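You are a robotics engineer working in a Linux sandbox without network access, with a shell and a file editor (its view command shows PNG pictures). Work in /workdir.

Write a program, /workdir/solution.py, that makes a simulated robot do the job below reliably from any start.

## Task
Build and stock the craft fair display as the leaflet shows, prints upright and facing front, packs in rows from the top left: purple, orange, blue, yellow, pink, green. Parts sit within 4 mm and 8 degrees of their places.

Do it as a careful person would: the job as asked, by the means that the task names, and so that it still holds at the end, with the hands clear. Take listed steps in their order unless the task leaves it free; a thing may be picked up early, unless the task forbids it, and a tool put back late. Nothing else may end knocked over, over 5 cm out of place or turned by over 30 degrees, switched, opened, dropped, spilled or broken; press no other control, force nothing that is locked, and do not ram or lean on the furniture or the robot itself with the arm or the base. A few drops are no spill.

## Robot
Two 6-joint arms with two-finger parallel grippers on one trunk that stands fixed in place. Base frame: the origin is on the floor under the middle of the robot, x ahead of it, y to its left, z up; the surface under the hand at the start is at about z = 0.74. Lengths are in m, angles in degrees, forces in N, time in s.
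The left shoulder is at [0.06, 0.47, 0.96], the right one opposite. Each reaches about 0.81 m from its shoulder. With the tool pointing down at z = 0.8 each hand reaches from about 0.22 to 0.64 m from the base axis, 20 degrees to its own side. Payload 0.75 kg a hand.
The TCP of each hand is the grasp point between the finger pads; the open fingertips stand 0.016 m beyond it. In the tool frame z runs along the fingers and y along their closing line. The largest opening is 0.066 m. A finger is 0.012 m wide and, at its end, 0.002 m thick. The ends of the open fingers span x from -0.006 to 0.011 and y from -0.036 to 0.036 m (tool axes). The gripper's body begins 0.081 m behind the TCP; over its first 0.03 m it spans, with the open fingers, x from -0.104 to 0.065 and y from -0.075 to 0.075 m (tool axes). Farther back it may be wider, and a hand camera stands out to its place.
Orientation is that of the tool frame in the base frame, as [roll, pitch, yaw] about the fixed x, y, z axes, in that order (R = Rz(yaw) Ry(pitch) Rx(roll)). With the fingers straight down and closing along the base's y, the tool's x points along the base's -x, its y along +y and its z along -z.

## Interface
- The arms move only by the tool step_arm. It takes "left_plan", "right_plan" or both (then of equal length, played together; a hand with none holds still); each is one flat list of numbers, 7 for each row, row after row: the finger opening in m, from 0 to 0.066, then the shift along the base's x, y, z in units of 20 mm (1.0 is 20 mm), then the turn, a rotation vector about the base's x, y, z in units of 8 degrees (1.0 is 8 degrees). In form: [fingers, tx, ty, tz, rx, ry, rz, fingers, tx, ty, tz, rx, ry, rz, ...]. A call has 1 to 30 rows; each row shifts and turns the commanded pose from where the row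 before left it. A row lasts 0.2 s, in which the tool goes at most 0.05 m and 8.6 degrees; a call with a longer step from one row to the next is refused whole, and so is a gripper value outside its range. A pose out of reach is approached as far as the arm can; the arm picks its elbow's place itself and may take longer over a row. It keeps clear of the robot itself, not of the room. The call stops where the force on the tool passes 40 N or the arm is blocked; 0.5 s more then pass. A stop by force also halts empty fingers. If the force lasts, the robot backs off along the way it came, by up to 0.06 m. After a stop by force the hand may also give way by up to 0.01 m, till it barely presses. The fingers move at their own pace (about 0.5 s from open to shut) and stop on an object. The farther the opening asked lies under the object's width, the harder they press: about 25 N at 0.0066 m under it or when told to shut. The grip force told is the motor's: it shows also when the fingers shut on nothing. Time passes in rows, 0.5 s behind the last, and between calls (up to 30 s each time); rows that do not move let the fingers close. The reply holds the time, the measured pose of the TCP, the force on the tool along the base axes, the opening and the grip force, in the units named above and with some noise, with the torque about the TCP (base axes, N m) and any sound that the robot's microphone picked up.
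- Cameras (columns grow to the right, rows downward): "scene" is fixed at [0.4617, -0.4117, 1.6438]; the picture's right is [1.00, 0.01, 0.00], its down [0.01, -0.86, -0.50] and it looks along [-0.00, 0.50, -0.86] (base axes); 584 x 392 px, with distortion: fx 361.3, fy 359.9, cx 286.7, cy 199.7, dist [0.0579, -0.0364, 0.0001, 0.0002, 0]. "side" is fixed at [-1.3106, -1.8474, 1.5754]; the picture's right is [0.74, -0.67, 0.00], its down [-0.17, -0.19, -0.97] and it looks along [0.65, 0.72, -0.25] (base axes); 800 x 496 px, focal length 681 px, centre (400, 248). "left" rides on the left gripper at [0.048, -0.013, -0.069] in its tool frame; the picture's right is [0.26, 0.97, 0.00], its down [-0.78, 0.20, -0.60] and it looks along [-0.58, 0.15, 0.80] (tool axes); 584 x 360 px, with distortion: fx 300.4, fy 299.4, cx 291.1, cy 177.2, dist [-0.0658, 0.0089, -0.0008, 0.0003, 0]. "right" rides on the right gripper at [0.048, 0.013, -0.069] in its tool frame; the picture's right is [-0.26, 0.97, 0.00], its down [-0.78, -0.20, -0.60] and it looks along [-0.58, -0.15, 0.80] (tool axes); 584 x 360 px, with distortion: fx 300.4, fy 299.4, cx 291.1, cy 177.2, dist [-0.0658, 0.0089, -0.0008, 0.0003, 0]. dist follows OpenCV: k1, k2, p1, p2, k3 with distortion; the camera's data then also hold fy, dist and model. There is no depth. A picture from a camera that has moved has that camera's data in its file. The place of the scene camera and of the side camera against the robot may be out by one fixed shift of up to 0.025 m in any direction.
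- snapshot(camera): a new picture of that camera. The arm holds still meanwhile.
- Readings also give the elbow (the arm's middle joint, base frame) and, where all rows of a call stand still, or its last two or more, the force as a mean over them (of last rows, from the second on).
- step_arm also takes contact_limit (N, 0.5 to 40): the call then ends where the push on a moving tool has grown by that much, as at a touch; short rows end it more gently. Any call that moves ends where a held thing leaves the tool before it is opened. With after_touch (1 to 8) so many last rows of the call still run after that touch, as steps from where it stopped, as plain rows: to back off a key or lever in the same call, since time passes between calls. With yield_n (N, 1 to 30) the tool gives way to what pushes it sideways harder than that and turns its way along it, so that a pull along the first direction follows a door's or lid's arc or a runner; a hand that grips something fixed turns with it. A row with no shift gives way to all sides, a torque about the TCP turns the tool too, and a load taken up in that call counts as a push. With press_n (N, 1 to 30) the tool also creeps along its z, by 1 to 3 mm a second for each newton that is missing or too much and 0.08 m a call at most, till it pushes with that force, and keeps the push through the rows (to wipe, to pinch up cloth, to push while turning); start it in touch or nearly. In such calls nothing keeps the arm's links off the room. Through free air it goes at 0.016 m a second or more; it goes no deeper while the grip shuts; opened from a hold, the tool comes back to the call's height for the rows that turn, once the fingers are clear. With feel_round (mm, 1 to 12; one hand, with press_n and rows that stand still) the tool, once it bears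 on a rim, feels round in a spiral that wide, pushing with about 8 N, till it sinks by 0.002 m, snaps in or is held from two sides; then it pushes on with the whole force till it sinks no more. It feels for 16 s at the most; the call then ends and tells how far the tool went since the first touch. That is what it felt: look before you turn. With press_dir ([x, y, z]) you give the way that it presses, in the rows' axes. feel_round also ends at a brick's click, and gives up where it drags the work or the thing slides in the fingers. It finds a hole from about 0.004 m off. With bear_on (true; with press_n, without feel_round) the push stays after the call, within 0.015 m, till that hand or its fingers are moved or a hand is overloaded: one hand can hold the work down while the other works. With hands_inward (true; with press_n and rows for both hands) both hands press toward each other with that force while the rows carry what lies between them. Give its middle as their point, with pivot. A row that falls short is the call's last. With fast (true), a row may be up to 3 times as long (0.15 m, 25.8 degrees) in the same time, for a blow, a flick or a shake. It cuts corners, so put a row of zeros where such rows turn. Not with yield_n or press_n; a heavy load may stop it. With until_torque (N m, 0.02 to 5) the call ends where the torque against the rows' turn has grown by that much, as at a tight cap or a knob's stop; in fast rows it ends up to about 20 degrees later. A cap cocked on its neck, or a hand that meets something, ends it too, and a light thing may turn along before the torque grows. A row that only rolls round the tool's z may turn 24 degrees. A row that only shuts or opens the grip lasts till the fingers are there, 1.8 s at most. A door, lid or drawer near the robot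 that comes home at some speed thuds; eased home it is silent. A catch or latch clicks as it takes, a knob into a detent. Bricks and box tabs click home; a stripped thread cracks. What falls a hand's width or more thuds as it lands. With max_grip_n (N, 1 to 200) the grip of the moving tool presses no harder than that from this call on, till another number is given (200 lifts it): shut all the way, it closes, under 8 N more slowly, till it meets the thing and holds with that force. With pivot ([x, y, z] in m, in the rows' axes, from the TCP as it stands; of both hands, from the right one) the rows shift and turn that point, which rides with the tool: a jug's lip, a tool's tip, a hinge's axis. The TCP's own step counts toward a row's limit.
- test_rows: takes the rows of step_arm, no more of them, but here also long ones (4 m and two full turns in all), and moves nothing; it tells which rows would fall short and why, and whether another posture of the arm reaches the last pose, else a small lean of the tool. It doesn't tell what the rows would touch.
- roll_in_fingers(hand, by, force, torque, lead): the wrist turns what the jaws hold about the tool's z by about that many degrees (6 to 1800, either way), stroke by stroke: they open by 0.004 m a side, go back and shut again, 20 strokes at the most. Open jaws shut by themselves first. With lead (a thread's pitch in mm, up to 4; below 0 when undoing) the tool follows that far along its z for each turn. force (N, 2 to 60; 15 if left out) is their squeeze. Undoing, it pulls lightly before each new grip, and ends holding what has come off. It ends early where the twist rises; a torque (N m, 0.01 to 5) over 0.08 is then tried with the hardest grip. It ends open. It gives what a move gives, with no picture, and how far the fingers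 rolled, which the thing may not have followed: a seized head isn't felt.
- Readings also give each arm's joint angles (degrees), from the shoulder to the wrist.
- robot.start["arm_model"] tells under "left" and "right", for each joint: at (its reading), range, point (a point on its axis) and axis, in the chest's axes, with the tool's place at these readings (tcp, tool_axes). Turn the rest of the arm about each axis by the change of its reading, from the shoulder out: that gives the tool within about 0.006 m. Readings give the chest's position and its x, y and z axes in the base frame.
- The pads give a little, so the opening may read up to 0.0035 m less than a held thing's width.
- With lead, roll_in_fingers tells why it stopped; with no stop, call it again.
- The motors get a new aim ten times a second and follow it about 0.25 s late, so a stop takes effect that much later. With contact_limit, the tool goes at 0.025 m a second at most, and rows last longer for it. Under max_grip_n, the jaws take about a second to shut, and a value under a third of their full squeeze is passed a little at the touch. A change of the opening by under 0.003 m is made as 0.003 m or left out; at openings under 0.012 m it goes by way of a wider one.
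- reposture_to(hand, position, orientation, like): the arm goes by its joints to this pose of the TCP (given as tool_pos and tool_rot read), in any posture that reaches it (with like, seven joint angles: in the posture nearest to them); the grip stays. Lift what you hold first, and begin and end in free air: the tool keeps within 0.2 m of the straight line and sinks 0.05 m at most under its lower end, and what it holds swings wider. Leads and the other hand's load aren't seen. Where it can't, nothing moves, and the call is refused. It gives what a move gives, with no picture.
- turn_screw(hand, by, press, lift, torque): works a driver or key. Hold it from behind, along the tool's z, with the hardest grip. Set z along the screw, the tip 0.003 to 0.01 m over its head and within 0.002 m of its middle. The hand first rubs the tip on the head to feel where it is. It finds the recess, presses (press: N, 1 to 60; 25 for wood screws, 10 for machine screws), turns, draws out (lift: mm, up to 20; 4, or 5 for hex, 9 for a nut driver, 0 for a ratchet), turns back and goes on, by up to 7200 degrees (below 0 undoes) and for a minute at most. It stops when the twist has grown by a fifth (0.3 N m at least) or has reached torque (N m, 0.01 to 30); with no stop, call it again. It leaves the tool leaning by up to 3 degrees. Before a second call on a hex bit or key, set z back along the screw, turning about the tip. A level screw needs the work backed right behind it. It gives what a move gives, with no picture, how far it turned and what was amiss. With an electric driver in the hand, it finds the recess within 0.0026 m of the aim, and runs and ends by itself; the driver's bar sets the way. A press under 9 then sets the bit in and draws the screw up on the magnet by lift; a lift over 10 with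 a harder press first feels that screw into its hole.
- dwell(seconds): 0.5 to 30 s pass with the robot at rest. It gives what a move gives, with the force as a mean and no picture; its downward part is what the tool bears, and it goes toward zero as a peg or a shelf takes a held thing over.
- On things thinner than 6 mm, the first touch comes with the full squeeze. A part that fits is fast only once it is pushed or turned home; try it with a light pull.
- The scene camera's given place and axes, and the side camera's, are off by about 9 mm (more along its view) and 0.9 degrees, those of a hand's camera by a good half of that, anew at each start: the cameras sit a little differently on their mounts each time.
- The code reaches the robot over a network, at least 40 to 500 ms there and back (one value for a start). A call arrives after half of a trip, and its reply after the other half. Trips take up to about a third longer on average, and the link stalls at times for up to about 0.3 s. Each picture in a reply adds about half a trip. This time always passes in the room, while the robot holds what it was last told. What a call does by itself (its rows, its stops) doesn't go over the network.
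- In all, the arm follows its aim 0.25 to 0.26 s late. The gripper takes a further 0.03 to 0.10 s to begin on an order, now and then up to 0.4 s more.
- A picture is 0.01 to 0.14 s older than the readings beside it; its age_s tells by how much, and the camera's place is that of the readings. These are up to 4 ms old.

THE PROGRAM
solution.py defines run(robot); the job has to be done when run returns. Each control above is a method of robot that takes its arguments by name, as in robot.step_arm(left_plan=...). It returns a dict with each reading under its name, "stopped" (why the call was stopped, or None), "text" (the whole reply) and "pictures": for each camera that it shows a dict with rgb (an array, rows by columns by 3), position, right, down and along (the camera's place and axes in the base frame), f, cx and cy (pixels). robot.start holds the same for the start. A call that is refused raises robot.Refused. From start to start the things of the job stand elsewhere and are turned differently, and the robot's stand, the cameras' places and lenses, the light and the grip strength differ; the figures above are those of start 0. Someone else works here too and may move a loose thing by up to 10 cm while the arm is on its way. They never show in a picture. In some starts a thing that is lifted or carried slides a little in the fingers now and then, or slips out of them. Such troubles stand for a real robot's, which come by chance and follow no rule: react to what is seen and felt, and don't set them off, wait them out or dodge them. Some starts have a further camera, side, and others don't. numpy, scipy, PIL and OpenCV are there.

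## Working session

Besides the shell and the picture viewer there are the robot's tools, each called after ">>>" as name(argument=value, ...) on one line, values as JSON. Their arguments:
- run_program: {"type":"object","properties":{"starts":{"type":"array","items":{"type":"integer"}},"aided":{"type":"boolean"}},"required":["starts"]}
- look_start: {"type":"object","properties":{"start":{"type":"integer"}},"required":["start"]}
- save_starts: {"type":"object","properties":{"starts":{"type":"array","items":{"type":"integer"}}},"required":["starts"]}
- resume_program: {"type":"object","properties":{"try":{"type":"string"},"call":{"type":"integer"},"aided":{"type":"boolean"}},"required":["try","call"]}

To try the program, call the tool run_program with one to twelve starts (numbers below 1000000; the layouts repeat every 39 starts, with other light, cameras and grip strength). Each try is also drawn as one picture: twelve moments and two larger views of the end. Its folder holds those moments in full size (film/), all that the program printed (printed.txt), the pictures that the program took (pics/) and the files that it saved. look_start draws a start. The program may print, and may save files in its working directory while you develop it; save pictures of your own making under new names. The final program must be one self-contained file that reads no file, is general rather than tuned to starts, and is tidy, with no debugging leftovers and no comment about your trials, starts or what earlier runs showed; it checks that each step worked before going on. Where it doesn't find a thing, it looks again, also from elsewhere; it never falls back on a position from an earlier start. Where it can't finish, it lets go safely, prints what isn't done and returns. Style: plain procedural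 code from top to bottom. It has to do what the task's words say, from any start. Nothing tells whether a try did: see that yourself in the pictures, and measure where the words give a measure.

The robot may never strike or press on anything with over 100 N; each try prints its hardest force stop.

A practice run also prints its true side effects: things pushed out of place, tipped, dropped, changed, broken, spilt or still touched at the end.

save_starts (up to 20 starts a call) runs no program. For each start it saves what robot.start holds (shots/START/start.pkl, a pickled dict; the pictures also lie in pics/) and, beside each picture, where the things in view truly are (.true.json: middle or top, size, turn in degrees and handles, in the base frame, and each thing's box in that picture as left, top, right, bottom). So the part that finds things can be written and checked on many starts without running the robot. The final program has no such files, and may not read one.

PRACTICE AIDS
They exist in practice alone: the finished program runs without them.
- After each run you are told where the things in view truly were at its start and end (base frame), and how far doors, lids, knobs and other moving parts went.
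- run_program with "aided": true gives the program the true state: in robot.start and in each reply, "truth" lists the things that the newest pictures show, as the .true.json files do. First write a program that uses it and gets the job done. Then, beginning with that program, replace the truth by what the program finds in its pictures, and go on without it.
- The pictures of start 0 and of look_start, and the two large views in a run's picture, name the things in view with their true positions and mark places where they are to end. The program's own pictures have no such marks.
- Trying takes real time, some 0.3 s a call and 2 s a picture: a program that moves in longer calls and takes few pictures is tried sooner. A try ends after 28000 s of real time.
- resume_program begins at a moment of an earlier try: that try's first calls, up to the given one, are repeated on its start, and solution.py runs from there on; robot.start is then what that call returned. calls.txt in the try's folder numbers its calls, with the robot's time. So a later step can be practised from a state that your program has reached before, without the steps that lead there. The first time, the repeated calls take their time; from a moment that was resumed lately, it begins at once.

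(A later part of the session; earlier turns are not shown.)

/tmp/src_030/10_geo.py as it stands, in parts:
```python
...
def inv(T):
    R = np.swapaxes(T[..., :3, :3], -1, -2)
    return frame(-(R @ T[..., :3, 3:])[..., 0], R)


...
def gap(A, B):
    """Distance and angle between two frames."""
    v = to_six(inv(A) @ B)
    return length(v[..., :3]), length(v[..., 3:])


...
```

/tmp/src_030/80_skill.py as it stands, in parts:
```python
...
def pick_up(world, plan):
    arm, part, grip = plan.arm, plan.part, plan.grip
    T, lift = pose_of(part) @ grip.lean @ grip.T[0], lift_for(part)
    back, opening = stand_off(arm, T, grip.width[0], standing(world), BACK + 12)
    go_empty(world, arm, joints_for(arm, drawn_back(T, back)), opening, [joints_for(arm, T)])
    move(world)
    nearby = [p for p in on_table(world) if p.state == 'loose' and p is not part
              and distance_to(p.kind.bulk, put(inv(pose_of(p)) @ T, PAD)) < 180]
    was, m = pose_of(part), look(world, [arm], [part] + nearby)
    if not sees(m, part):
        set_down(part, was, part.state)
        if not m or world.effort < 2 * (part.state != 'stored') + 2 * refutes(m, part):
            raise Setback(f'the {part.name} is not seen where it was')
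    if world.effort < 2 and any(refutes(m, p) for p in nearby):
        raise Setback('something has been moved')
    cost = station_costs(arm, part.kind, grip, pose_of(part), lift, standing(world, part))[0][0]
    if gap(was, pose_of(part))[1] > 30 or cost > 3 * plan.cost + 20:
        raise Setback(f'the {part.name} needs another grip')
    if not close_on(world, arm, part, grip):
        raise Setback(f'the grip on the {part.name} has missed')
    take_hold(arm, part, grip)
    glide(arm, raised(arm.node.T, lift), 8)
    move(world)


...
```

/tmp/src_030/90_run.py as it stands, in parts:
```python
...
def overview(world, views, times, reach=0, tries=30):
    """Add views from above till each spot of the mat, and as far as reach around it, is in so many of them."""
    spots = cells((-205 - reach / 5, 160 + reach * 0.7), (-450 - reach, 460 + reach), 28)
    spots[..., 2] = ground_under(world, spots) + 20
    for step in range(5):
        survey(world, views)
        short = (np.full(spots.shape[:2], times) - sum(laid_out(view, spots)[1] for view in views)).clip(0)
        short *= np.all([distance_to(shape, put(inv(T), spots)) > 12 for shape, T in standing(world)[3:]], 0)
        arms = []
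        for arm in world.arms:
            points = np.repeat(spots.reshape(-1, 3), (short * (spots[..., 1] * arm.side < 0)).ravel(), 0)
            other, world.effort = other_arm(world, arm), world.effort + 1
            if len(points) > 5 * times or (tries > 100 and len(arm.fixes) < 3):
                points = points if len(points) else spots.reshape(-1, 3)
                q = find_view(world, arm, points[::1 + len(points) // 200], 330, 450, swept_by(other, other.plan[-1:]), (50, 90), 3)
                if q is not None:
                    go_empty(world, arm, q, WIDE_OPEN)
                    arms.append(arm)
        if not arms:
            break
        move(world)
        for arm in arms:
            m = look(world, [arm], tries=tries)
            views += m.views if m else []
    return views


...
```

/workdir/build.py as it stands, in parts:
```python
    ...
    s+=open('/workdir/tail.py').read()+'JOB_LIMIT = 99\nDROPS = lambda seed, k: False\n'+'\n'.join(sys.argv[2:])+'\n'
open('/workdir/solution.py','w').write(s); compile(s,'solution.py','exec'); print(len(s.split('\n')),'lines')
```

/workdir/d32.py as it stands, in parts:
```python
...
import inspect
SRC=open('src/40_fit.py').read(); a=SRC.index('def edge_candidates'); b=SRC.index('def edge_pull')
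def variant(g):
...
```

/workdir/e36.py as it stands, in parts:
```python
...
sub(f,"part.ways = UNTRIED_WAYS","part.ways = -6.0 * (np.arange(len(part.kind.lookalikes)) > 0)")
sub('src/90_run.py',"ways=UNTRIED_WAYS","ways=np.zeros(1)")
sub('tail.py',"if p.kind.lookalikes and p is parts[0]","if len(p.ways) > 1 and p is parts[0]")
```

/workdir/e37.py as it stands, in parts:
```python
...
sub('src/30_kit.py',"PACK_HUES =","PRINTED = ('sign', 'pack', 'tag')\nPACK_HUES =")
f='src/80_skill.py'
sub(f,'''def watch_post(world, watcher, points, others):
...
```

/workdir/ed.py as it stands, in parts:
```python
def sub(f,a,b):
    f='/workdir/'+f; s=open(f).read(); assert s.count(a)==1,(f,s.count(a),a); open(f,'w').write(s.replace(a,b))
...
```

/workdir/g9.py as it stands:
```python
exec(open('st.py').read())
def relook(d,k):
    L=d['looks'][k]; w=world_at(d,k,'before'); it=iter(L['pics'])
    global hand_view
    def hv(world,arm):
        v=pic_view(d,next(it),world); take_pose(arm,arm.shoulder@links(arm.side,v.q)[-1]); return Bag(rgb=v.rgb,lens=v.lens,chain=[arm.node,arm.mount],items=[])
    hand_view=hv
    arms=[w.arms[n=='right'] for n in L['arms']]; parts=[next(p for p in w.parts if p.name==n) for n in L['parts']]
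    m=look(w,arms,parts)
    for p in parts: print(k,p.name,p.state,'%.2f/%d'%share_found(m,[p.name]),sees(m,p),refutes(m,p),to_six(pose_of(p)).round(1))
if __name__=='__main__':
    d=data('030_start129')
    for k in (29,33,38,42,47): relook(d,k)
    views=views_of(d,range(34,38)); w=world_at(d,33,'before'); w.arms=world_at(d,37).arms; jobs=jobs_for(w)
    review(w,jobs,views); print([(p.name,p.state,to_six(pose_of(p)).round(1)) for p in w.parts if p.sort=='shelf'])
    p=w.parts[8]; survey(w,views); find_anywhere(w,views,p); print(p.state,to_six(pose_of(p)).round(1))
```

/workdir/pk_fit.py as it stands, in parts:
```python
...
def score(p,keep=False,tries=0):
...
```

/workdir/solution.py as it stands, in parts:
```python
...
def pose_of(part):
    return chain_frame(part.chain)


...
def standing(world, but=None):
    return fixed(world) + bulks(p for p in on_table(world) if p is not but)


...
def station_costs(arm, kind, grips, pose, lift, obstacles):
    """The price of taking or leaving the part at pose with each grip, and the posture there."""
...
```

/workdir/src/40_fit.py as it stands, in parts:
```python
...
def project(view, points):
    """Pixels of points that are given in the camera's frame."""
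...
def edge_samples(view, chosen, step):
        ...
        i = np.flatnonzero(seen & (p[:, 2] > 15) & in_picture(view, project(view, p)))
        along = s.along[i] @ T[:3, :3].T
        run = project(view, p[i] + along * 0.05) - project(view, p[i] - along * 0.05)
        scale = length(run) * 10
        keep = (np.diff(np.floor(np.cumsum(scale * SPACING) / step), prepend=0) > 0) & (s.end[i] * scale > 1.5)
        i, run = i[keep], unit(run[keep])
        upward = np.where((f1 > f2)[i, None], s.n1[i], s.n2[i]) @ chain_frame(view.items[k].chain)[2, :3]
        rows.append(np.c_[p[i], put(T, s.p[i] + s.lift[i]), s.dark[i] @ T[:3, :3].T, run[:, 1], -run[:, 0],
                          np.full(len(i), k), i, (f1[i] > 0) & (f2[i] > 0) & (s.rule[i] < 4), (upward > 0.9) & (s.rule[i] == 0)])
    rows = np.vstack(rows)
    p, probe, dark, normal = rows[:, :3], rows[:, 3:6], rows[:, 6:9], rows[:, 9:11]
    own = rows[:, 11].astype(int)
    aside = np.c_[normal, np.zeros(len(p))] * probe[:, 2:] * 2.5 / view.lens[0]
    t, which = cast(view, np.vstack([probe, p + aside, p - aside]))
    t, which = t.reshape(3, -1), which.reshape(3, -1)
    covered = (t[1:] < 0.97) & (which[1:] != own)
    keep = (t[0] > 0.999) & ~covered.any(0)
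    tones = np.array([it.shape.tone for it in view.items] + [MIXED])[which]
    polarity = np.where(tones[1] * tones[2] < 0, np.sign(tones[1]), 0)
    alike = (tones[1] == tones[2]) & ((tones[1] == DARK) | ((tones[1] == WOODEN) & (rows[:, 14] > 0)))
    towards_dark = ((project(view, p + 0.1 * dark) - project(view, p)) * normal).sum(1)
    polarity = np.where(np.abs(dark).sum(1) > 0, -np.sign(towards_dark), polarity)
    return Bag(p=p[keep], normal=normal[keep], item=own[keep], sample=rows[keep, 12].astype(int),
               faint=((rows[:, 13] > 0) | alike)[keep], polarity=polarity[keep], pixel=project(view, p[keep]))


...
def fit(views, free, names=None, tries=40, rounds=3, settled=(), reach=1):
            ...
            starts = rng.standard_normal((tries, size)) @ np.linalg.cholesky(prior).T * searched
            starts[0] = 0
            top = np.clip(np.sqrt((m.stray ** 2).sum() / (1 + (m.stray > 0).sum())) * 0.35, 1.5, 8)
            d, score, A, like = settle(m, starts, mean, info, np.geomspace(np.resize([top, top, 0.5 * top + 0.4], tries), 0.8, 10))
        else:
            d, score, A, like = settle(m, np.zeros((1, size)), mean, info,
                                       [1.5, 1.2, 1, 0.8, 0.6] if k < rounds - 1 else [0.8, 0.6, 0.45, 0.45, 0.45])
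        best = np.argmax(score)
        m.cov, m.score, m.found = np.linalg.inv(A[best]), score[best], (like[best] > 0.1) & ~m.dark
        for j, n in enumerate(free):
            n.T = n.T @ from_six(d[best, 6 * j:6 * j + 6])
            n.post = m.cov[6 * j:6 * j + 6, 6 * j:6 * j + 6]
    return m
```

```bash
cd /workdir && python - <<'EOF'
exec(open('ed.py').read())
sub('src/40_fit.py','np.full(len(i), k), i, (f1[i] > 0)','np.full(len(i), k), (f1[i] > 0)')
sub('src/40_fit.py','(rows[:, 14] > 0)))','(rows[:, 13] > 0)))')
sub('src/40_fit.py','''    return Bag(p=p[keep], normal=normal[keep], item=own[keep], sample=rows[keep, 12].astype(int),
               faint=((rows[:, 13] > 0) | alike)[keep], polarity=polarity[keep], pixel=project(view, p[keep]))''',
'''    return Bag(p=p[keep], normal=normal[keep], item=own[keep], faint=((rows[:, 12] > 0) | alike)[keep],
               polarity=polarity[keep], pixel=project(view, p[keep]))''')
sub('src/40_fit.py','m.cov, m.score, m.found = np.linalg.inv(A[best]), score[best], (like','m.cov, m.found = np.linalg.inv(A[best]), (like')
EOF
OMP_NUM_THREADS=1 python g9.py; for r in 126 132 133; do echo == $r; grep -B7 -A8 "SETBACK in pick_up\|slipped out" runs/030_start$r/log.txt | grep -v "  play" | cut -c1-200 | head -40; grep -A5 "stock " runs/030_start$r/log.txt | grep "stock\|shelf . loose \["; done
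```

```text
29 shelf 2 loose 1.00/120 True False [-59.7 312.9   0.7   0.3  -0.7   0. ]
29 shelf 1 loose 0.73/83 True False [-168.6  315.9   -0.5    0.2    0.3    3.6]
29 shelf 3 loose 1.00/125 True False [ 49.  342.5   0.   -0.2  -0.3   0.8]
33 shelf 1 loose 0.00/42 False True [-168.6  315.9   -0.5    0.2    0.3    3.6]
38 shelf 3 loose 0.88/162 True False [ 48.8 341.7   0.6  -0.3   0.    0.9]
42 shelf 1 loose 0.00/43 False True [-167.6  252.4   19.7    1.6 -179.     8.3]
47 shelf 1 loose 0.00/45 False True [-172.9  250.7   18.1    0.9 -179.3   -3.4]
[('shelf 1', 'missing', array([-168.6,  315.9,   -0.5,    0.2,    0.3,    3.6])), ('shelf 2', 'placed', array([-48.1,   0.5,  20.7,  -0. ,   0.1,   0. ])), ('shelf 3', 'loose', array([ 49.1, 341.8,   0.3,   0.2,  -0.7,   1.1]))]
loose [-98.9 313.4   3.3   0.3  -0.9  -0.8]
== 126
 216.4        side 1 placed 0.84/100 at [ 0.3 84.4  3.2 -0.1  0.  -0.1] moved [ 0.1  0.1  0.  -1.9 -0.4  0.1]
 216.4        side 2 placed 0.87/52 at [  0.2 -85.7   3.2   0.1   0.1   0.1] moved [ 0.1 -0.   0.  -2.5 -0.1 -0. ]
 216.4 DO_JOB top shelf real 481
 216.4 PICK_UP shelf 3 left cost 56.6 lean-16 sink0 w22 p[  -7 -100   11] a[1. 0. 0.] c[0. 1. 0.] real 482
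 228.1   look#25 n117 0.4s known 0.90/206 l [ 0.3  0.4  0.2 -0.1  0.2  0. ]
 228.1        shelf 3 loose 1.00/35 at [142.  268.7   1.5   0.4  89.1   0.8] moved [ 0.2  0.2 -0.1 -0.1 -0.8  0.4] [  0. -18. -14.  -5.]
 228.1 SETBACK in pick_up the shelf 3 needs another grip
 228.1 SETBACK in do_job the shelf 3 needs another grip
 228.1 GET_CLEAR  real 495
 228.1 TAKE_STOCK
 234.5   look#26 n119 0.2s known 0.96/456 l [ 0.6  0.6 -0.   0.1  0.1 -0. ]
 234.5   look#27 n120 0.3s known 0.93/817 r [-0.3 -0.1 -0.4 -0.1  0.   0.1]
--
 238.9         shelf 3 loose [142.1 269.2   1.5] [90.  -0.2 -0.2]
 238.9         spray loose [-175.1 -325.3   -0.4] [  -0.2    0.1 -115.7]
 238.9 DO_JOB top shelf real 519
 238.9 PICK_UP shelf 3 left cost 58.9 lean-16 sink0 w22 p[  -7 -100   11] a[1. 0. 0.] c[0. 1. 0.] real 520
 249.3   look#30 n125 0.5s known 0.94/198 l [ 0.   0.3  0.2 -0.1  0.1  0. ]
 249.3        shelf 3 loose 0.97/33 at [142.2 268.8   1.4   0.4  89.2   0.5] moved [ 0.1 -0.4  0.1 -0.3 -0.8  0.8] [  0. -23. -20.  -4.]
 249.3 SETBACK in pick_up the shelf 3 needs another grip
 249.3 SETBACK in do_job the shelf 3 needs another grip
 249.3 GET_CLEAR  real 531
 249.3 TAKE_STOCK
 253.9   look#31 n127 0.2s known 0.96/315 l [-0.3  0.7 -0.  -0.   0.2 -0. ]
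 253.9   look#32 n128 0.3s known 0.91/1089 r [-0.1  0.1 -0.6 -0.1  0.1  0. ]
  25.6   stock 26s [('pack 1', 'stored', 'purple'), ('pack 2', 'stored', 'green'), ('pack 3', 'stored', 'yellow'), ('pack 4', 'stored', 'orange'), ('pack 5', 'stored', 'pink'), ('pack 6', 'stored', 'blue')]
  25.6         shelf 1 loose [-69.1 376.9   0.1] [  0.1   0.  178.5]
  25.6         shelf 2 loose [-157.9  317.1   -0.1] [  0.3  -0.4 154.7]
  25.6         shelf 3 loose [142.1 268.5   1.7] [89.9  0.4  0.2]
 238.9   stock 5s []
 238.9         shelf 3 loose [142.1 269.2   1.5] [90.  -0.2 -0.2]
 258.0   stock 5s []
 258.0         shelf 3 loose [142.3 268.3   1.1] [90.   0.  -0.1]
 805.5   stock 10s []
== 132
 172.4 PICK_UP shelf 1 left cost 5.3 lean0 sink0 w20 p[ 0  0 15] a[ 0.    0.26 -0.97] c[ 0.   -0.97 -0.26] real 427
 181.7   look#17 n76 3.8s known 0.89/327 l [ 0.5 -0.5 -0.3  0.  -0.1 -0.1]
 181.7        REFUTED shelf 1 loose 0.29/45
 181.7        shelf 1 loose 0.29/45 at [ -5.  309.8   0.4  -0.6  -0.8 178.2] moved [0. 0. 0. 0. 0. 0.] [-31.  -4. -43. -44.]
 181.7        shelf 2 loose 1.00/99 at [-115.4  314.1   -0.2    0.     0.2    2. ] moved [-0.   0.3 -0.7 -0.2 -0.8 -0.1]
 181.7        shelf 3 loose 0.99/105 at [-60.3 312.1  -0.2   0.1  -0.    0. ] moved [-1.   0.4  0.4 -0.1  1.8  0. ]
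 181.7 SETBACK in pick_up the shelf 1 is not seen where it was
 181.7 SETBACK in do_job the shelf 1 is not seen where it was
 181.7 GET_CLEAR  real 443
 181.7 TAKE_STOCK
 189.5   look#18 n78 0.2s known 0.88/348 l [-0.4  0.2 -0.3 -0.  -0.1 -0. ]
 189.5        REFUTED shelf 1 loose 0.26/97
 189.5   look#19 n79 0.2s known 0.93/804 r [ 0.1  0.6  0.3 -0.1  0.1  0. ]
  31.7   stock 27s [('pack 1', 'stored', 'purple'), ('pack 2', 'stored', 'green'), ('pack 3', 'stored', 'yellow'), ('pack 4', 'stored', 'orange'), ('pack 5', 'stored', 'pink'), ('pack 6', 'stored', 'blue')]
  31.7         shelf 1 loose [ -5.  309.8   0.4] [  0.4  -0.6 178.2]
  31.7         shelf 2 loose [-115.4  313.8    0.4] [0.9 0.2 2. ]
  31.7         shelf 3 loose [-59.3 311.7  -0.6] [-1.9  0.2  0. ]
 243.0   stock 36s []
 243.0         shelf 1 loose [ 46.  316.2  -0.2] [-0.3  0.  -1. ]
 243.0         shelf 2 loose [-115.2  314.1    0.2] [0.2 0.  2. ]
 243.0         shelf 3 loose [-60.  312.1   0. ] [-0.4 -0.  -0. ]
 996.4   stock 10s []
== 133
 202.0 PUT_IN left lean0 sink0 w20 p[ 0  1 15] a[ 0.  0. -1.] c[ 0. -1. -0.] to [-48.   0.  21.] real 484
 202.0   SHORT left 6.0
 212.6   STOPPED stopped in row 8 (left hand): the held thing left the tool; the commanded pose is now the measured one
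 212.6 SETBACK in put_in the shelf 1 has slipped out
 212.6 SETBACK in do_job the shelf 1 has slipped out
 212.6 GET_CLEAR  real 501
 212.6 TAKE_STOCK
 216.2   look#24 n94 0.2s known 0.97/358 l [-0.  -0.2 -0.3 -0.1 -0.1 -0. ]
 216.2   look#25 n95 0.3s known 0.95/668 r [ 0.7  0.7  0.8  0.  -0.2 -0. ]
  73.2   stock 44s [('pack 1', 'stored', 'purple'), ('pack 2', 'stored', 'green'), ('pack 3', 'stored', 'yellow'), ('pack 4', 'stored', 'orange'), ('pack 5', 'stored', 'pink'), ('pack 6', 'stored', 'blue')]
  73.2         shelf 1 loose [-59.9 312.1  -0.2] [-0.5 -0.  -0. ]
  73.2         shelf 2 loose [ 37.1 368.    0.1] [-0.7 -0.  12.1]
  73.2         shelf 3 loose [-155.3  309.    -0.1] [ 0.7 -0.  13.4]
 259.3   stock 37s []
 259.3         shelf 1 loose [-62.8 310.2   0.1] [  -0.1   -0.  -179.9]
 259.3         shelf 2 loose [ 37.  368.    0.2] [-0.4 -0.  12.1]
 259.3         shelf 3 loose [-155.1  308.9   -0. ] [ 0.4 -0.  13.4]
 822.9   stock 6s []
```

```bash
cd /workdir && awk '$1>=258 && $1<420' runs/030_start126/log.txt | grep -v "look#\|side . placed" | cut -c1-190 | head -70; for r in runs/*_start9 runs/*_start48 runs/*_start87; do echo $r; cat $r/printed.txt 2>/dev/null | head -8; done
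```

```text
 258.0     play n129 l 8 at [-88.2 448.7 222.2] miss [ 2.6 -0.3  0.2] dq [ 0.22  0.64 -0.96 -0.38  0.58 -0.24] w 66.0 F [ 7.8  0.4 -0.3]
 258.0     play n129 r 8 at [ -32.9 -268.6  270.2] miss [1.6 0.4 2.9] dq [-0.19 -0.15 -0.3   0.16 -0.24 -0.73] w 65.7 F [ 4.5  6.4 -0.6]
 258.0   stock 5s []
 258.0         shelf 3 loose [142.3 268.3   1.1] [90.   0.  -0.1]
 258.0         spray loose [-175.6 -325.3   -1. ] [   0.    -0.  -115.5]
 258.0 DO_JOB top shelf real 553
 258.0 PICK_UP shelf 3 left cost 57.9 lean-16 sink0 w22 p[  -7 -100   11] a[1. 0. 0.] c[ 0. -1.  0.] real 554
 270.8     play n133 l 30 at [132.5 171.8  77.2] miss [ 0.5 -0.5  0.7] dq [-0.1   0.12 -0.41  0.46  0.27 -0.28] w 66.0 F [ 1.6 -1.   2.1]
 270.8        shelf 3 loose 0.97/78 at [142.  269.3   1.2   0.2  90.    0. ] moved [-0.1  1.1 -0.2  0.   0.   0.1] [  0. -36. -17. -43.]
 273.5     play n135 l 4 at [140.9 175.   41. ] miss [-0.1  2.  -1.3] dq [-0.23  0.    0.21  0.23 -0.07 -0.25] w 34.1 F [-9.8  3.8  1.6]
 275.2     play n136 l 4 at [149.1 171.3  17.3] miss [ 0.7 -1.8  0.9] dq [ 0.09  0.29 -0.77  0.18  0.45  0.03] w 34.1 F [-12.    5.3   2.7]
 276.7     play n137 l 2 at [149.5 171.3  17.6] miss [0.4 0.  0.3] dq [ 0.04 -0.04  0.05 -0.24 -0.14  0.14] w 23.1 F [-2.4  0.5  3.1]
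 278.2     play n138 l 3 at [149.7 170.5  43.1] miss [ 0.2 -0.7  1.5] dq [-0.02 -0.18  0.09  0.24 -0.13  0.  ] w 21.3 F [ 6.6 -3.6 -5.3]
 278.2 HAND_OVER lean0 sink0 w20 p[  0 -25  11] a[0. 0. 1.] c[ 0. -1.  0.] at [-63.  -3. 203. -83. 108.  -1.] real 578
 287.1     play n140 l 24 at [ 21.1 -15.5 238. ] miss [-4.3  3.2 -8.8] dq [-0.03 -0.53  2.27 -0.03 -0.32 -1.42] w 21.3 F [-3.2  0.6  1.3]
 287.1     play n140 r 34 at [-79.5 -33.7 254.1] miss [-1.   1.1 -1.4] dq [ 0.21  0.3  -0.34 -0.16  0.46  0.19] w 65.7 F [-4.6 -6.7 -1.3]
 287.1        shelf 3 held 0.92/157 at [-67.1  -2.6 191.9 -84.4 106.8  -2.5] moved [ 5.2 -0.8  0.6  0.6  0.4 -2.3] slip [-1.6 -0.2  1.8 -0.4  2.2  0.5] [  0. -65. -52. -70.]
 291.4     play n143 r 5 at [-62.6 -20.6 219. ] miss [ 1.1 -0.6 -0.6] dq [-0.14  0.11 -0.13  0.23  0.13 -0.31] w 31.7 F [-5.  -7.2 -0.1]
 293.1     play n144 r 4 at [-49.1  -8.3 199.3] miss [-0.6  0.7 -0.9] dq [ 0.17  0.26 -0.36 -0.21  0.48  0.26] w 31.7 F [-4.8 -7.6  0.2]
 294.6     play n145 r 2 at [-48.5  -6.8 199.5] miss [0.6 1.5 0.3] dq [-0.05  0.12 -0.11  0.12 -0.48  0.61] w 19.2 F [-1.1 -1.1  1.9]
 296.1     play n146 l 2 at [ 20.6 -16.7 236.9] miss [-0.7 -0.9 -0.2] dq [ 0.12 -0.03  0.08  0.   -0.12  0.78] w 34.2 F [0.  0.9 0.8]
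 297.8     play n147 l 4 at [ 25.6  14.1 260.8] miss [ 1.6 -0.8  3.2] dq [ 0.06  0.07 -0.77 -0.32  0.02  0.33] w 34.2 F [11.5 -5.  -0.9]
 297.8 HAND_OVER lean0 sink0 w20 p[ 0 12 15] a[ 0.   -0.26 -0.97] c[ 0.   -0.97  0.26] at [-97.  23. 260. -44. 139.  36.] real 617
 305.9     play n149 l 30 at [-90.9  95.1 204.7] miss [ 1.1  0.  -2.1] dq [-0.13  0.56 -0.86 -0.48  0.12  1.19] w 66.0 F [-0.1  0.   1.2]
 305.9     play n149 r 8 at [-85.5   9.1 255.5] miss [-1.9 -0.2  2.8] dq [ 0.16 -0.5   0.43 -0.13 -0.2  -0.34] w 19.2 F [ 0.   2.4 -3.2]
 305.9        shelf 3 held 0.90/286 at [-99.5  22.5 263.3 -44.8 140.1  37. ] moved [-0.1  0.2 -0.6 -0.5  1.5  0.7] slip [ 0.9 -0.  -0.3 -1.6 -0.6  0.7] [  0. -86. -77. -89.]
 309.5     play n152 l 5 at [-102.    67.4  232.5] miss [-1.2 -1.  -0.5] dq [ 0.11  0.15 -0.27 -0.35  0.08 -0.16] w 32.0 F [ 4.5 -1.6 -7. ]
 311.3     play n153 l 4 at [-104.6   48.7  251. ] miss [-0.4  0.   0. ] dq [-0.03  0.   -0.07 -0.24  0.02  0.32] w 32.0 F [-0.5  0.6 -4.7]
 312.8     play n154 l 2 at [-103.5   49.   252.3] miss [1.2 0.3 1.3] dq [-0.05 -0.07 -0.12  0.23 -0.01  0.  ] w 19.4 F [ 3.1 -0.6  0.5]
 314.2     play n155 r 2 at [-86.1   9.1 260. ] miss [-0.7  0.4  1.8] dq [ 0.04 -0.05 -0.24  0.11  0.29  0.3 ] w 32.2 F [-0.7 -1.8 -3.5]
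 316.0     play n156 r 4 at [-98.6 -12.3 289.4] miss [-0.1  0.2  0.7] dq [-0.11  0.04 -0.22  0.52  0.24 -0.45] w 32.2 F [ 6.  10.1  0.6]
 316.0 PUT_IN left lean0 sink0 w20 p[ 0 13 16] a[ 0.   -0.25 -0.97] c[ 0.   -0.97  0.25] to [28.  0. 69.] real 651
 316.0   SHORT left 1.7
 325.6     play n158 l 27 at [  0.4  17.1 146.4] miss [-2.3 -0.8 -0. ] dq [-0.01 -0.51  1.07  0.72 -0.69 -0.46] w 19.4 F [-3.4  3.3 -1.1]
 325.6     play n158 r 37 at [   2.6 -149.1  157.2] miss [ 1.1 -1.2 -0.7] dq [-0.16  0.12 -0.1   0.02  0.09  0.42] w 66.0 F [0.8 0.2 3.8]
 325.6        shelf 3 held 0.84/250 at [  0.5  -1.3 123.3  -0.7  -0.5  -0.6] moved [ 0.2  0.5  0.9 -0.1 -0.7 -0.3] slip [-0.5 -0.   0.6  0.5  0.2  0.5] [   0. -100.  -94. -102.]
 330.0     play n161 l 4 at [ 27.5  18.2 120.4] miss [-1.1  0.5 -0.1] dq [-0.02 -0.35  0.71  0.17 -0.28 -0.37] w 19.4 F [-11.8   8.1  -0.3]
 331.1     play n162 l 1 at [ 28.2  18.6 119.8] miss [-0.4  0.9  0.3] dq [-0.01  0.   -0.1  -0.12  0.37  0.19] w 19.4 F [-11.5   8.   -1.1]
 332.4     play n163 l 2 at [ 29.4  17.6 112.2] miss [ 0.8 -0.1 -1.3] dq [-0.03  0.56 -0.85 -0.04  0.51  0.21] w 19.4 F [-1.8  1.4  0.3]
 333.7     play n164 l 2 at [ 28.5  16.7 109.5] miss [-0.2 -1.   2. ] dq [ 0.03 -0.31  0.27  0.19 -0.3   0.17] w 19.4 F [14.4 -9.5 -2. ]
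 334.9     play n165 l 1 at [ 28.8  17.5 104.7] miss [ 0.1 -0.2 -1.8] dq [ 0.04  0.3  -0.27 -0.12  0.07 -0.04] w 19.4 F [-11.4   8.1  -0.2]
 336.4     play n166 l 3 at [28.9 17.  95.7] miss [ 0.2 -0.7  0.2] dq [ 0.01  0.22 -0.46  0.07  0.26 -0.24] w 19.4 F [-0.6  0.7  2.2]
 337.7     play n167 l 2 at [29.2 15.5 92.7] miss [ 0.5 -2.2  2.2] dq [ 0.01 -0.14 -0.04  0.43 -0.35 -0.16] w 19.4 F [ 7.  -4.5  7.5]
 337.7        shelf 3 held 0.99/253 at [29.2 -2.4 69.3 -0.1 -0.3 -0. ] moved [-0.1  0.5 -0.1  0.5 -0.1 -0. ] slip [-0.6 -0.   0.8  0.5 -0.5  0.5] [   0. -110. -106. -112.]
 342.6     play n170 l 2 at [28.9 15.3 92.8] miss [-0.3  0.1 -0.2] dq [-0.04 -0.01  0.08  0.16  0.01 -0.13] w 32.4 F [ 4.7 -3.7  1.2]
 344.7     play n171 l 6 at [ 27.8  32.2 157.3] miss [-1.5  0.3  4.8] dq [ 0.02 -0.95  0.92  0.14 -0.32 -0.09] w 32.4 F [ 4.2 -3.6 -2.4]
 344.7        shelf 3 placed 1.00/224 at [29.1 -0.9 69.4 -0.3 -0.4 -0. ] moved [-0.1  1.4  0.1 -0.1 -0.1 -0. ] [   0. -117. -114. -118.]
 344.7 DO_JOB sign real 716
 344.7 PICK_UP sign left cost 3.5 lean0 sink0 w4 p[ 0  0 40] a[ 0.   -0.71 -0.71] c[ 0.   -0.71  0.71] real 717
 352.4     play n174 l 17 at [ 86.2 372.9  95.6] miss [ 1.   1.4 -2.5] dq [-0.07  0.52 -0.59 -0.27  0.14  0.03] w 66.0 F [1.2 1.  1. ]
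 352.4        sign stored 0.98/83 at [ 84.9 309.8   2.    0.1   0.1  -0. ] moved [-0.1 -0.2 -0.   0.1  0.1 -0. ]
 355.2     play n176 l 5 at [ 86.3 337.1  63.6] miss [ 1.2 -0.8 -1.2] dq [ 0.19  0.41 -0.71 -0.37  0.19 -0.04] w 16.1 F [2.3 0.4 1.8]
 357.0     play n177 l 4 at [ 84.8 319.4  45.6] miss [-0.2  0.5 -0.1] dq [-0.06  0.19 -0.34 -0.17  0.44  0.3 ] w 16.1 F [2.9 0.7 2.1]
 358.5     play n178 l 2 at [ 84.9 319.   45.4] miss [ 0.1 -0.4 -0.2] dq [-0.01  0.06  0.03  0.24 -0.02 -0.3 ] w 3.0 F [0.5 2.  4.7]
 360.4     play n179 l 5 at [ 83.9 318.7  81.5] miss [-1.1 -0.3  0.1] dq [-0.03 -0.23  0.54  0.29 -0.22 -0.3 ] w 3.0 F [10.4  0.4 -4.5]
 360.4 PUT_IN left lean0 sink0 w4 p[ 0  0 40] a[ 0.   -0.71 -0.7 ] c[ 0.   -0.7   0.71] to [ 60.   0. 128.] real 730
 366.8     play n180 l 26 at [ 59.6   7.9 233.4] miss [-0.9 -0.9 -3.9] dq [ 0.08  0.43 -0.12  0.08  0.2   0.06] w 3.0 F [-3.8  3.7  0.9]
 366.8     play n180 r 11 at [  16.  -147.2  195.6] miss [ 0.4 -0.1 -3.3] dq [ 0.04  0.36 -0.15 -0.25 -0.02 -0.21] w 66.0 F [-8.3 -4.1 -0.7]
 366.8        sign held 0.90/124 at [ 59.5  -0.7 189.9   0.2   0.2  -0.1] moved [ 0.3  0.5 -0.1  0.  -0.3  0.1] slip [-0.4 -0.1 -0.5  0.2 -0.3  0.1]
 369.7     play n183 l 1 at [ 61.4   8.  223.7] miss [ 1.  -0.  -1.9] dq [-0.04  0.2  -0.01  0.04 -0.23 -0.11] w 3.0 F [ 4.9 -3.   1.9]
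 371.0     play n184 l 2 at [ 59.9   8.8 215.5] miss [-0.5  0.7 -3.1] dq [-0.04  0.02  0.49  0.05 -0.14  0.13] w 3.0 F [ 7.4 -3.7  1.9]
 372.3     play n185 l 1 at [ 60.2   7.8 214.9] miss [-0.2 -0.3  2.3] dq [-0.03 -0.11 -0.12  0.21  0.14 -0.25] w 3.0 F [ 5.2 -2.7  1.5]
 374.0     play n186 l 4 at [ 60.2   7.6 204.9] miss [-0.2 -0.5  4.4] dq [-0.04 -0.32 -0.02  0.38  0.07 -0.46] w 3.0 F [ 2.6 -1.1  1.7]
 375.3     play n187 l 2 at [ 60.2   9.2 199. ] miss [-0.1  0.5 -1.6] dq [ 0.03 -0.18  0.56 -0.08 -0.44  0.25] w 3.0 F [-3.1  1.9 -1.5]
 377.4     play n188 l 6 at [ 60.4   8.3 181.2] miss [0.  0.3 4.6] dq [ 0.03 -0.63  0.34 -0.12 -0.24  0.23] w 3.0 F [0.  0.5 1.9]
 378.7     play n189 l 2 at [ 59.9   8.  181.3] miss [-0.2  0.1  4.7] dq [-0.   -0.56  0.22  0.04 -0.04 -0.13] w 3.0 F [-5.4  3.3  0.5]
 381.4     play n190 l 9 at [ 59.9  10.1 180.2] miss [-0.4  2.1  3.6] dq [-0.11 -0.84  0.88 -0.05 -0.28 -0.39] w 3.0 F [-8.3  5.  -0.9]
 382.6     play n191 l 2 at [ 59.9   7.9 180.4] miss [-0.5  1.6  3.8] dq [-0.06 -0.78  0.73 -0.09 -0.21 -0.21] w 3.0 F [-10.5   6.3  -1. ]
 385.4     play n192 l 9 at [ 60.5   7.8 181. ] miss [-0.1  1.4  4.4] dq [-0.1  -0.5   0.09 -0.15  0.27  0.02] w 3.0 F [-11.3   5.   -1.1]
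 385.4        sign held 0.88/136 at [ 60.8  -1.7 137.2  -0.   -0.3  -0.1] moved [ 0.1 -1.1 -0.2 -0.  -0.1  0. ] slip [-0.2 -0.1 -0.   0.3 -0.3  0.1]
runs/016_start9
The display is built and stocked.
sim 634 s, real 1233 s, cpu 81 s, from 01:06:51, calls 368, done 14
runs/025_start48
left side: the side 1 has slipped out
right side: the side 2 has slipped out
right side: the side 2 is not seen where it was
right side: the side 2 is not seen where it was
right side: the side 2 needs another grip
right side: the side 2 is not seen where it was
Not done: right side, bottom shelf, middle shelf, top shelf, sign, purple pack, orange pack, blue pack, yellow pack, pink pack, green pack, tester spray, price tag
sim 406 s, real 1058 s, cpu 181 s, from 05:24:11, calls 148, done 1
runs/*_start87
```

```bash
cd /workdir && python - <<'EOF'
exec(open('ed.py').read())
sub('src/80_skill.py','''    cost = station_costs(arm, part.kind, grip, pose_of(part), lift, standing(world, part))[0][0]
    if gap(was, pose_of(part))[1] > 30 or cost > 3 * plan.cost + 20:
''','''    cost = station_costs(arm, part.kind, grip, pose_of(part), lift, standing(world, part))[0][0]
    shift, swing = gap(T, pose_of(part) @ grip.lean @ grip.T[0])
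    if swing > 30 or (shift + swing / 3 > 1.5 and cost > 3 * plan.cost + 20):
''')
EOF
cat src/10_geo.py; sed -n 61,155p src/20_shape.py; python build.py; cat > unused.py <<'EOF'
import ast,re,collections
s=open('/workdir/solution.py').read(); t=ast.parse(s)
words=collections.Counter(re.findall(r'[A-Za-z_]\w*',re.sub(r'"""[\s\S]*?"""|#.*','',s)))
for n in ast.walk(t):
    if isinstance(n,ast.FunctionDef):
        if words[n.name]<2 and n.name!='run': print('unused def',n.name)
        loads={x.id for x in ast.walk(n) if isinstance(x,ast.Name) and isinstance(x.ctx,ast.Load)}
        for x in ast.walk(n):
            if isinstance(x,ast.Name) and isinstance(x.ctx,ast.Store) and x.id not in loads and x.id!='_': print('unused local',n.name,x.id)
        for a in n.args.args:
            if a.arg not in loads: print('unused arg',n.name,a.arg)
    if isinstance(n,ast.Call) and getattr(n.func,'id','')=='Bag':
        for k in n.keywords:
            if k.arg and not re.search(r'\.'+k.arg+r'\b',s): print('unused field',k.arg)
for n in t.body:
    if isinstance(n,ast.Assign):
        for x in ast.walk(n.targets[0]):
            if isinstance(x,ast.Name) and words[x.id]<2: print('unused const',x.id)
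    if isinstance(n,(ast.Import,ast.ImportFrom)):
        for a in n.names:
            if words[a.asname or a.name]<2: print('unused import',a.name)
print('longest',max(map(len,s.split('\n'))), sum(len(l)>130 for l in s.split('\n')))
EOF
python unused.py
```

```text
import itertools
from functools import lru_cache
from types import SimpleNamespace as Bag

import cv2
import numpy as np
from scipy.ndimage import gaussian_filter, map_coordinates
from scipy.optimize import least_squares, linear_sum_assignment
from scipy.spatial import ConvexHull
from scipy.spatial.transform import Rotation


# ---------------------------------------------------------------- rigid motions (mm, 4x4)

X, Y, Z = np.eye(3)


def length(v):
    return np.linalg.norm(v, axis=-1)


def unit(v):
    v = np.asarray(v, float)
    return v / (length(v)[..., None] + 1e-12)


def turn(axis, degrees):
    return Rotation.from_rotvec(np.multiply.outer(degrees, axis), degrees=True).as_matrix()


def spin(axis, degrees):
    i, j, a = (axis + 1) % 3, (axis + 2) % 3, np.radians(degrees)
    T = np.tile(np.eye(4), np.shape(a) + (1, 1))
    T[..., i, i] = T[..., j, j] = np.cos(a)
    T[..., j, i], T[..., i, j] = np.sin(a), -np.sin(a)
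    return T


def frame(p=(0, 0, 0), R=np.eye(3)):
    T = np.tile(np.eye(4), np.broadcast_shapes(np.shape(p)[:-1], np.shape(R)[:-2]) + (1, 1))
    T[..., :3, 3], T[..., :3, :3] = p, R
    return T


def inv(T):
    R = np.swapaxes(T[..., :3, :3], -1, -2)
    return frame(-(R @ T[..., :3, 3:])[..., 0], R)


def put(T, points):
    """Points carried by a frame, or by each of several frames."""
    origin = T[..., :3, 3] if np.ndim(points) == 1 or T.ndim == 2 else T[..., None, :3, 3]
    return np.asarray(points, float) @ np.swapaxes(T[..., :3, :3], -1, -2) + origin


def from_six(v):
    """A shift in mm and a rotation vector in degrees, as a frame."""
    v = np.asarray(v, float)
    return frame(v[..., :3], Rotation.from_rotvec(v[..., 3:], degrees=True).as_matrix())


def to_six(T):
    return np.concatenate([T[..., :3, 3], Rotation.from_matrix(T[..., :3, :3]).as_rotvec(degrees=True)], -1)


def raised(T, height):
    return frame(Z * height) @ T


def drawn_back(T, distance):
    return T @ frame(-Z * distance)


def gap(A, B):
    """Distance and angle between two frames."""
    v = to_six(inv(A) @ B)
    return length(v[..., :3]), length(v[..., 3:])


def carry_over(T):
    """The matrix that gives a small motion of a frame as the motion of the frame T that rides on it."""
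    R = T[:3, :3].T
    return np.block([[R, np.radians(R @ np.cross(np.eye(3), T[:3, 3]).T)], [0 * R, R]])

def round_edges(rings):
    """The outline of a round thing that is given as a row of rings of points."""
    rings = np.array(rings)
    a, b, c, d = rings[:-1], np.roll(rings[:-1], -1, 1), np.roll(rings[1:], -1, 1), rings[1:]
    faces = np.cross(c - a, d - b)
    rows = [(a, d, faces, np.roll(faces, 1, 1)), (a[1:], b[1:], faces[1:], faces[:-1])]
    return [edge(*e, rule=3, runs_on=9) for row in rows for e in np.concatenate(row, -1).reshape(-1, 4, 3)]


def print_edges(x, outline, runs_on):
    """The outline of a patch on a front face at x: in y and z, counter-clockwise round a light one."""
    points = np.c_[np.full(len(outline), x), outline[:, :2]]
    return [edge(a, b, -X, -X, np.cross(unit(b - a), X), rule=4, runs_on=runs_on) for a, b in zip(points, np.roll(points, -1, 0))]


def make_shape(solids, edges, tone):
    """solids: the corner points of each convex piece."""
    hulls = [np.unique(ConvexHull(s).equations.round(5), axis=0) for s in solids]
    planes = np.tile([0, 0, 1, -1e6], (len(hulls), max(map(len, hulls)), 1)).astype(np.float32)
    for row, hull in zip(planes, hulls):
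        row[:len(hull)] = hull
    edges = np.array(edges).reshape(-1, 20)
    size = length(edges[:, 3:6] - edges[:, :3])
    count = np.maximum(1, np.round(size / SPACING)).astype(int)
    index = np.repeat(np.arange(len(edges)), count)
    share = (np.arange(len(index)) - np.repeat(np.cumsum(count) - count, count) + 0.5) / count[index]
    e = edges[index]
    points = np.vstack(solids)
    centre = (points.min(0) + points.max(0)) / 2
    return Bag(solids=solids, planes=planes, tone=tone, centre=centre, half=points.max(0) - centre,
               radius=length(points - centre).max(),
               p=e[:, :3] + share[:, None] * (e[:, 3:6] - e[:, :3]), along=unit(e[:, 3:6] - e[:, :3]),
               end=np.minimum(share, 1 - share) * size[index] + e[:, 19], n1=e[:, 6:9], n2=e[:, 9:12],
               dark=e[:, 12:15], lift=e[:, 15:18] + 0.25 * unit(e[:, 6:9] + e[:, 9:12]), rule=e[:, 18])


def block(x, y, z, tone, more=()):
    return make_shape([corners(x, y, z)], box_edges(x, y, z) + list(more), tone)


def ray_hits(shape, origin, rays):
    """For each ray origin + t * ray, the t at which it enters the shape (inf if it misses)."""
    out = np.full(len(rays), np.inf)
    to = shape.centre - origin
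    ahead = np.maximum(unit(rays) @ to, 0)
    near = np.flatnonzero(to @ to - ahead ** 2 < shape.radius ** 2)
    if len(near):
        normals = shape.planes[..., :3]
        rate = (normals.reshape(-1, 3) @ rays[near].T.astype(np.float32)).reshape(*normals.shape[:2], -1)
        rate[np.abs(rate) < 1e-7] = 1e-7
        t = -(normals @ origin + shape.planes[..., 3]).astype(np.float32)[..., None] / rate
        enter = np.where(rate < 0, t, -np.inf).max(1)
        leave = np.where(rate > 0, t, np.inf).min(1)
        out[near] = np.where((enter < leave) & (enter > 0), enter, np.inf).min(0)
    return out


def distance_to(shape, points):
    """Signed distance of points from a shape; near its corners it comes out a little short."""
    heights = shape.planes[..., :3].reshape(-1, 3) @ points.reshape(-1, 3).T.astype(np.float32)
    heights = heights.reshape(*shape.planes.shape[:2], -1) + shape.planes[..., 3:]
    return heights.max(1).min(0).reshape(points.shape[:-1])


def box_distance(shape, points):
    return length(np.maximum(np.abs(points - shape.centre) - shape.half, 0))


def skin(solids, spacing):
    """Points all over the solids, those on corners and edges preferred."""
    rims, faces = [], []
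    for solid in solids:
        for triangle in solid[ConvexHull(solid).simplices]:
            n = int(1.5 * length(triangle - np.roll(triangle, 1, 0)).max() / spacing) + 1
            i, j = np.triu_indices(n + 1)
            weights = np.c_[i, j - i, n - j] / n
            rims.append(weights[weights.min(1) == 0] @ triangle)
            faces.append(weights @ triangle)
    points = np.vstack(list(solids) + rims + faces)
    first = np.unique(np.round(points / spacing), axis=0, return_index=True)[1]
    return points[np.union1d(first, np.arange(sum(map(len, solids))))]


def make_cloud(points):
    """Points in small bundles, so that most of them need not be looked at singly."""
    groups = [points]
    while len(groups[0]) > 24:
        groups = [half for g in groups for half in np.array_split(g[np.argsort(g[:, np.ptp(g, axis=0).argmax()])], 2)]
    bundles = np.array([np.resize(g, (max(map(len, groups)), 3)) for g in groups])
    centres, centre = (bundles.min(1) + bundles.max(1)) / 2, (points.min(0) + points.max(0)) / 2
    return Bag(bundles=bundles, centres=centres, radii=length(bundles - centres[:, None]).max(1),
               centre=centre, radius=length(points - centre).max())


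def close_in(room, cloud, frames, obstacles):
2468 lines
unused arg spray_guesses kind
unused local overview step
longest 140 12
```

```bash
cd /workdir && sed -i 's/    for step in range(5):\n        survey/XX/' src/90_run.py && python - <<'EOF'
exec(open('ed.py').read())
sub('src/90_run.py','    for step in range(5):\n','    for _ in range(5):\n')
EOF
python build.py dev; head -30 solution.py
```

```text
2596 lines
import itertools
from functools import lru_cache
from types import SimpleNamespace as Bag

import cv2
import numpy as np
from scipy.ndimage import gaussian_filter, map_coordinates
from scipy.optimize import least_squares, linear_sum_assignment
from scipy.spatial import ConvexHull
from scipy.spatial.transform import Rotation


# ---------------------------------------------------------------- rigid motions (mm, 4x4)

X, Y, Z = np.eye(3)


def length(v):
    return np.linalg.norm(v, axis=-1)


def unit(v):
    v = np.asarray(v, float)
    return v / (length(v)[..., None] + 1e-12)


def turn(axis, degrees):
    return Rotation.from_rotvec(np.multiply.outer(degrees, axis), degrees=True).as_matrix()
```

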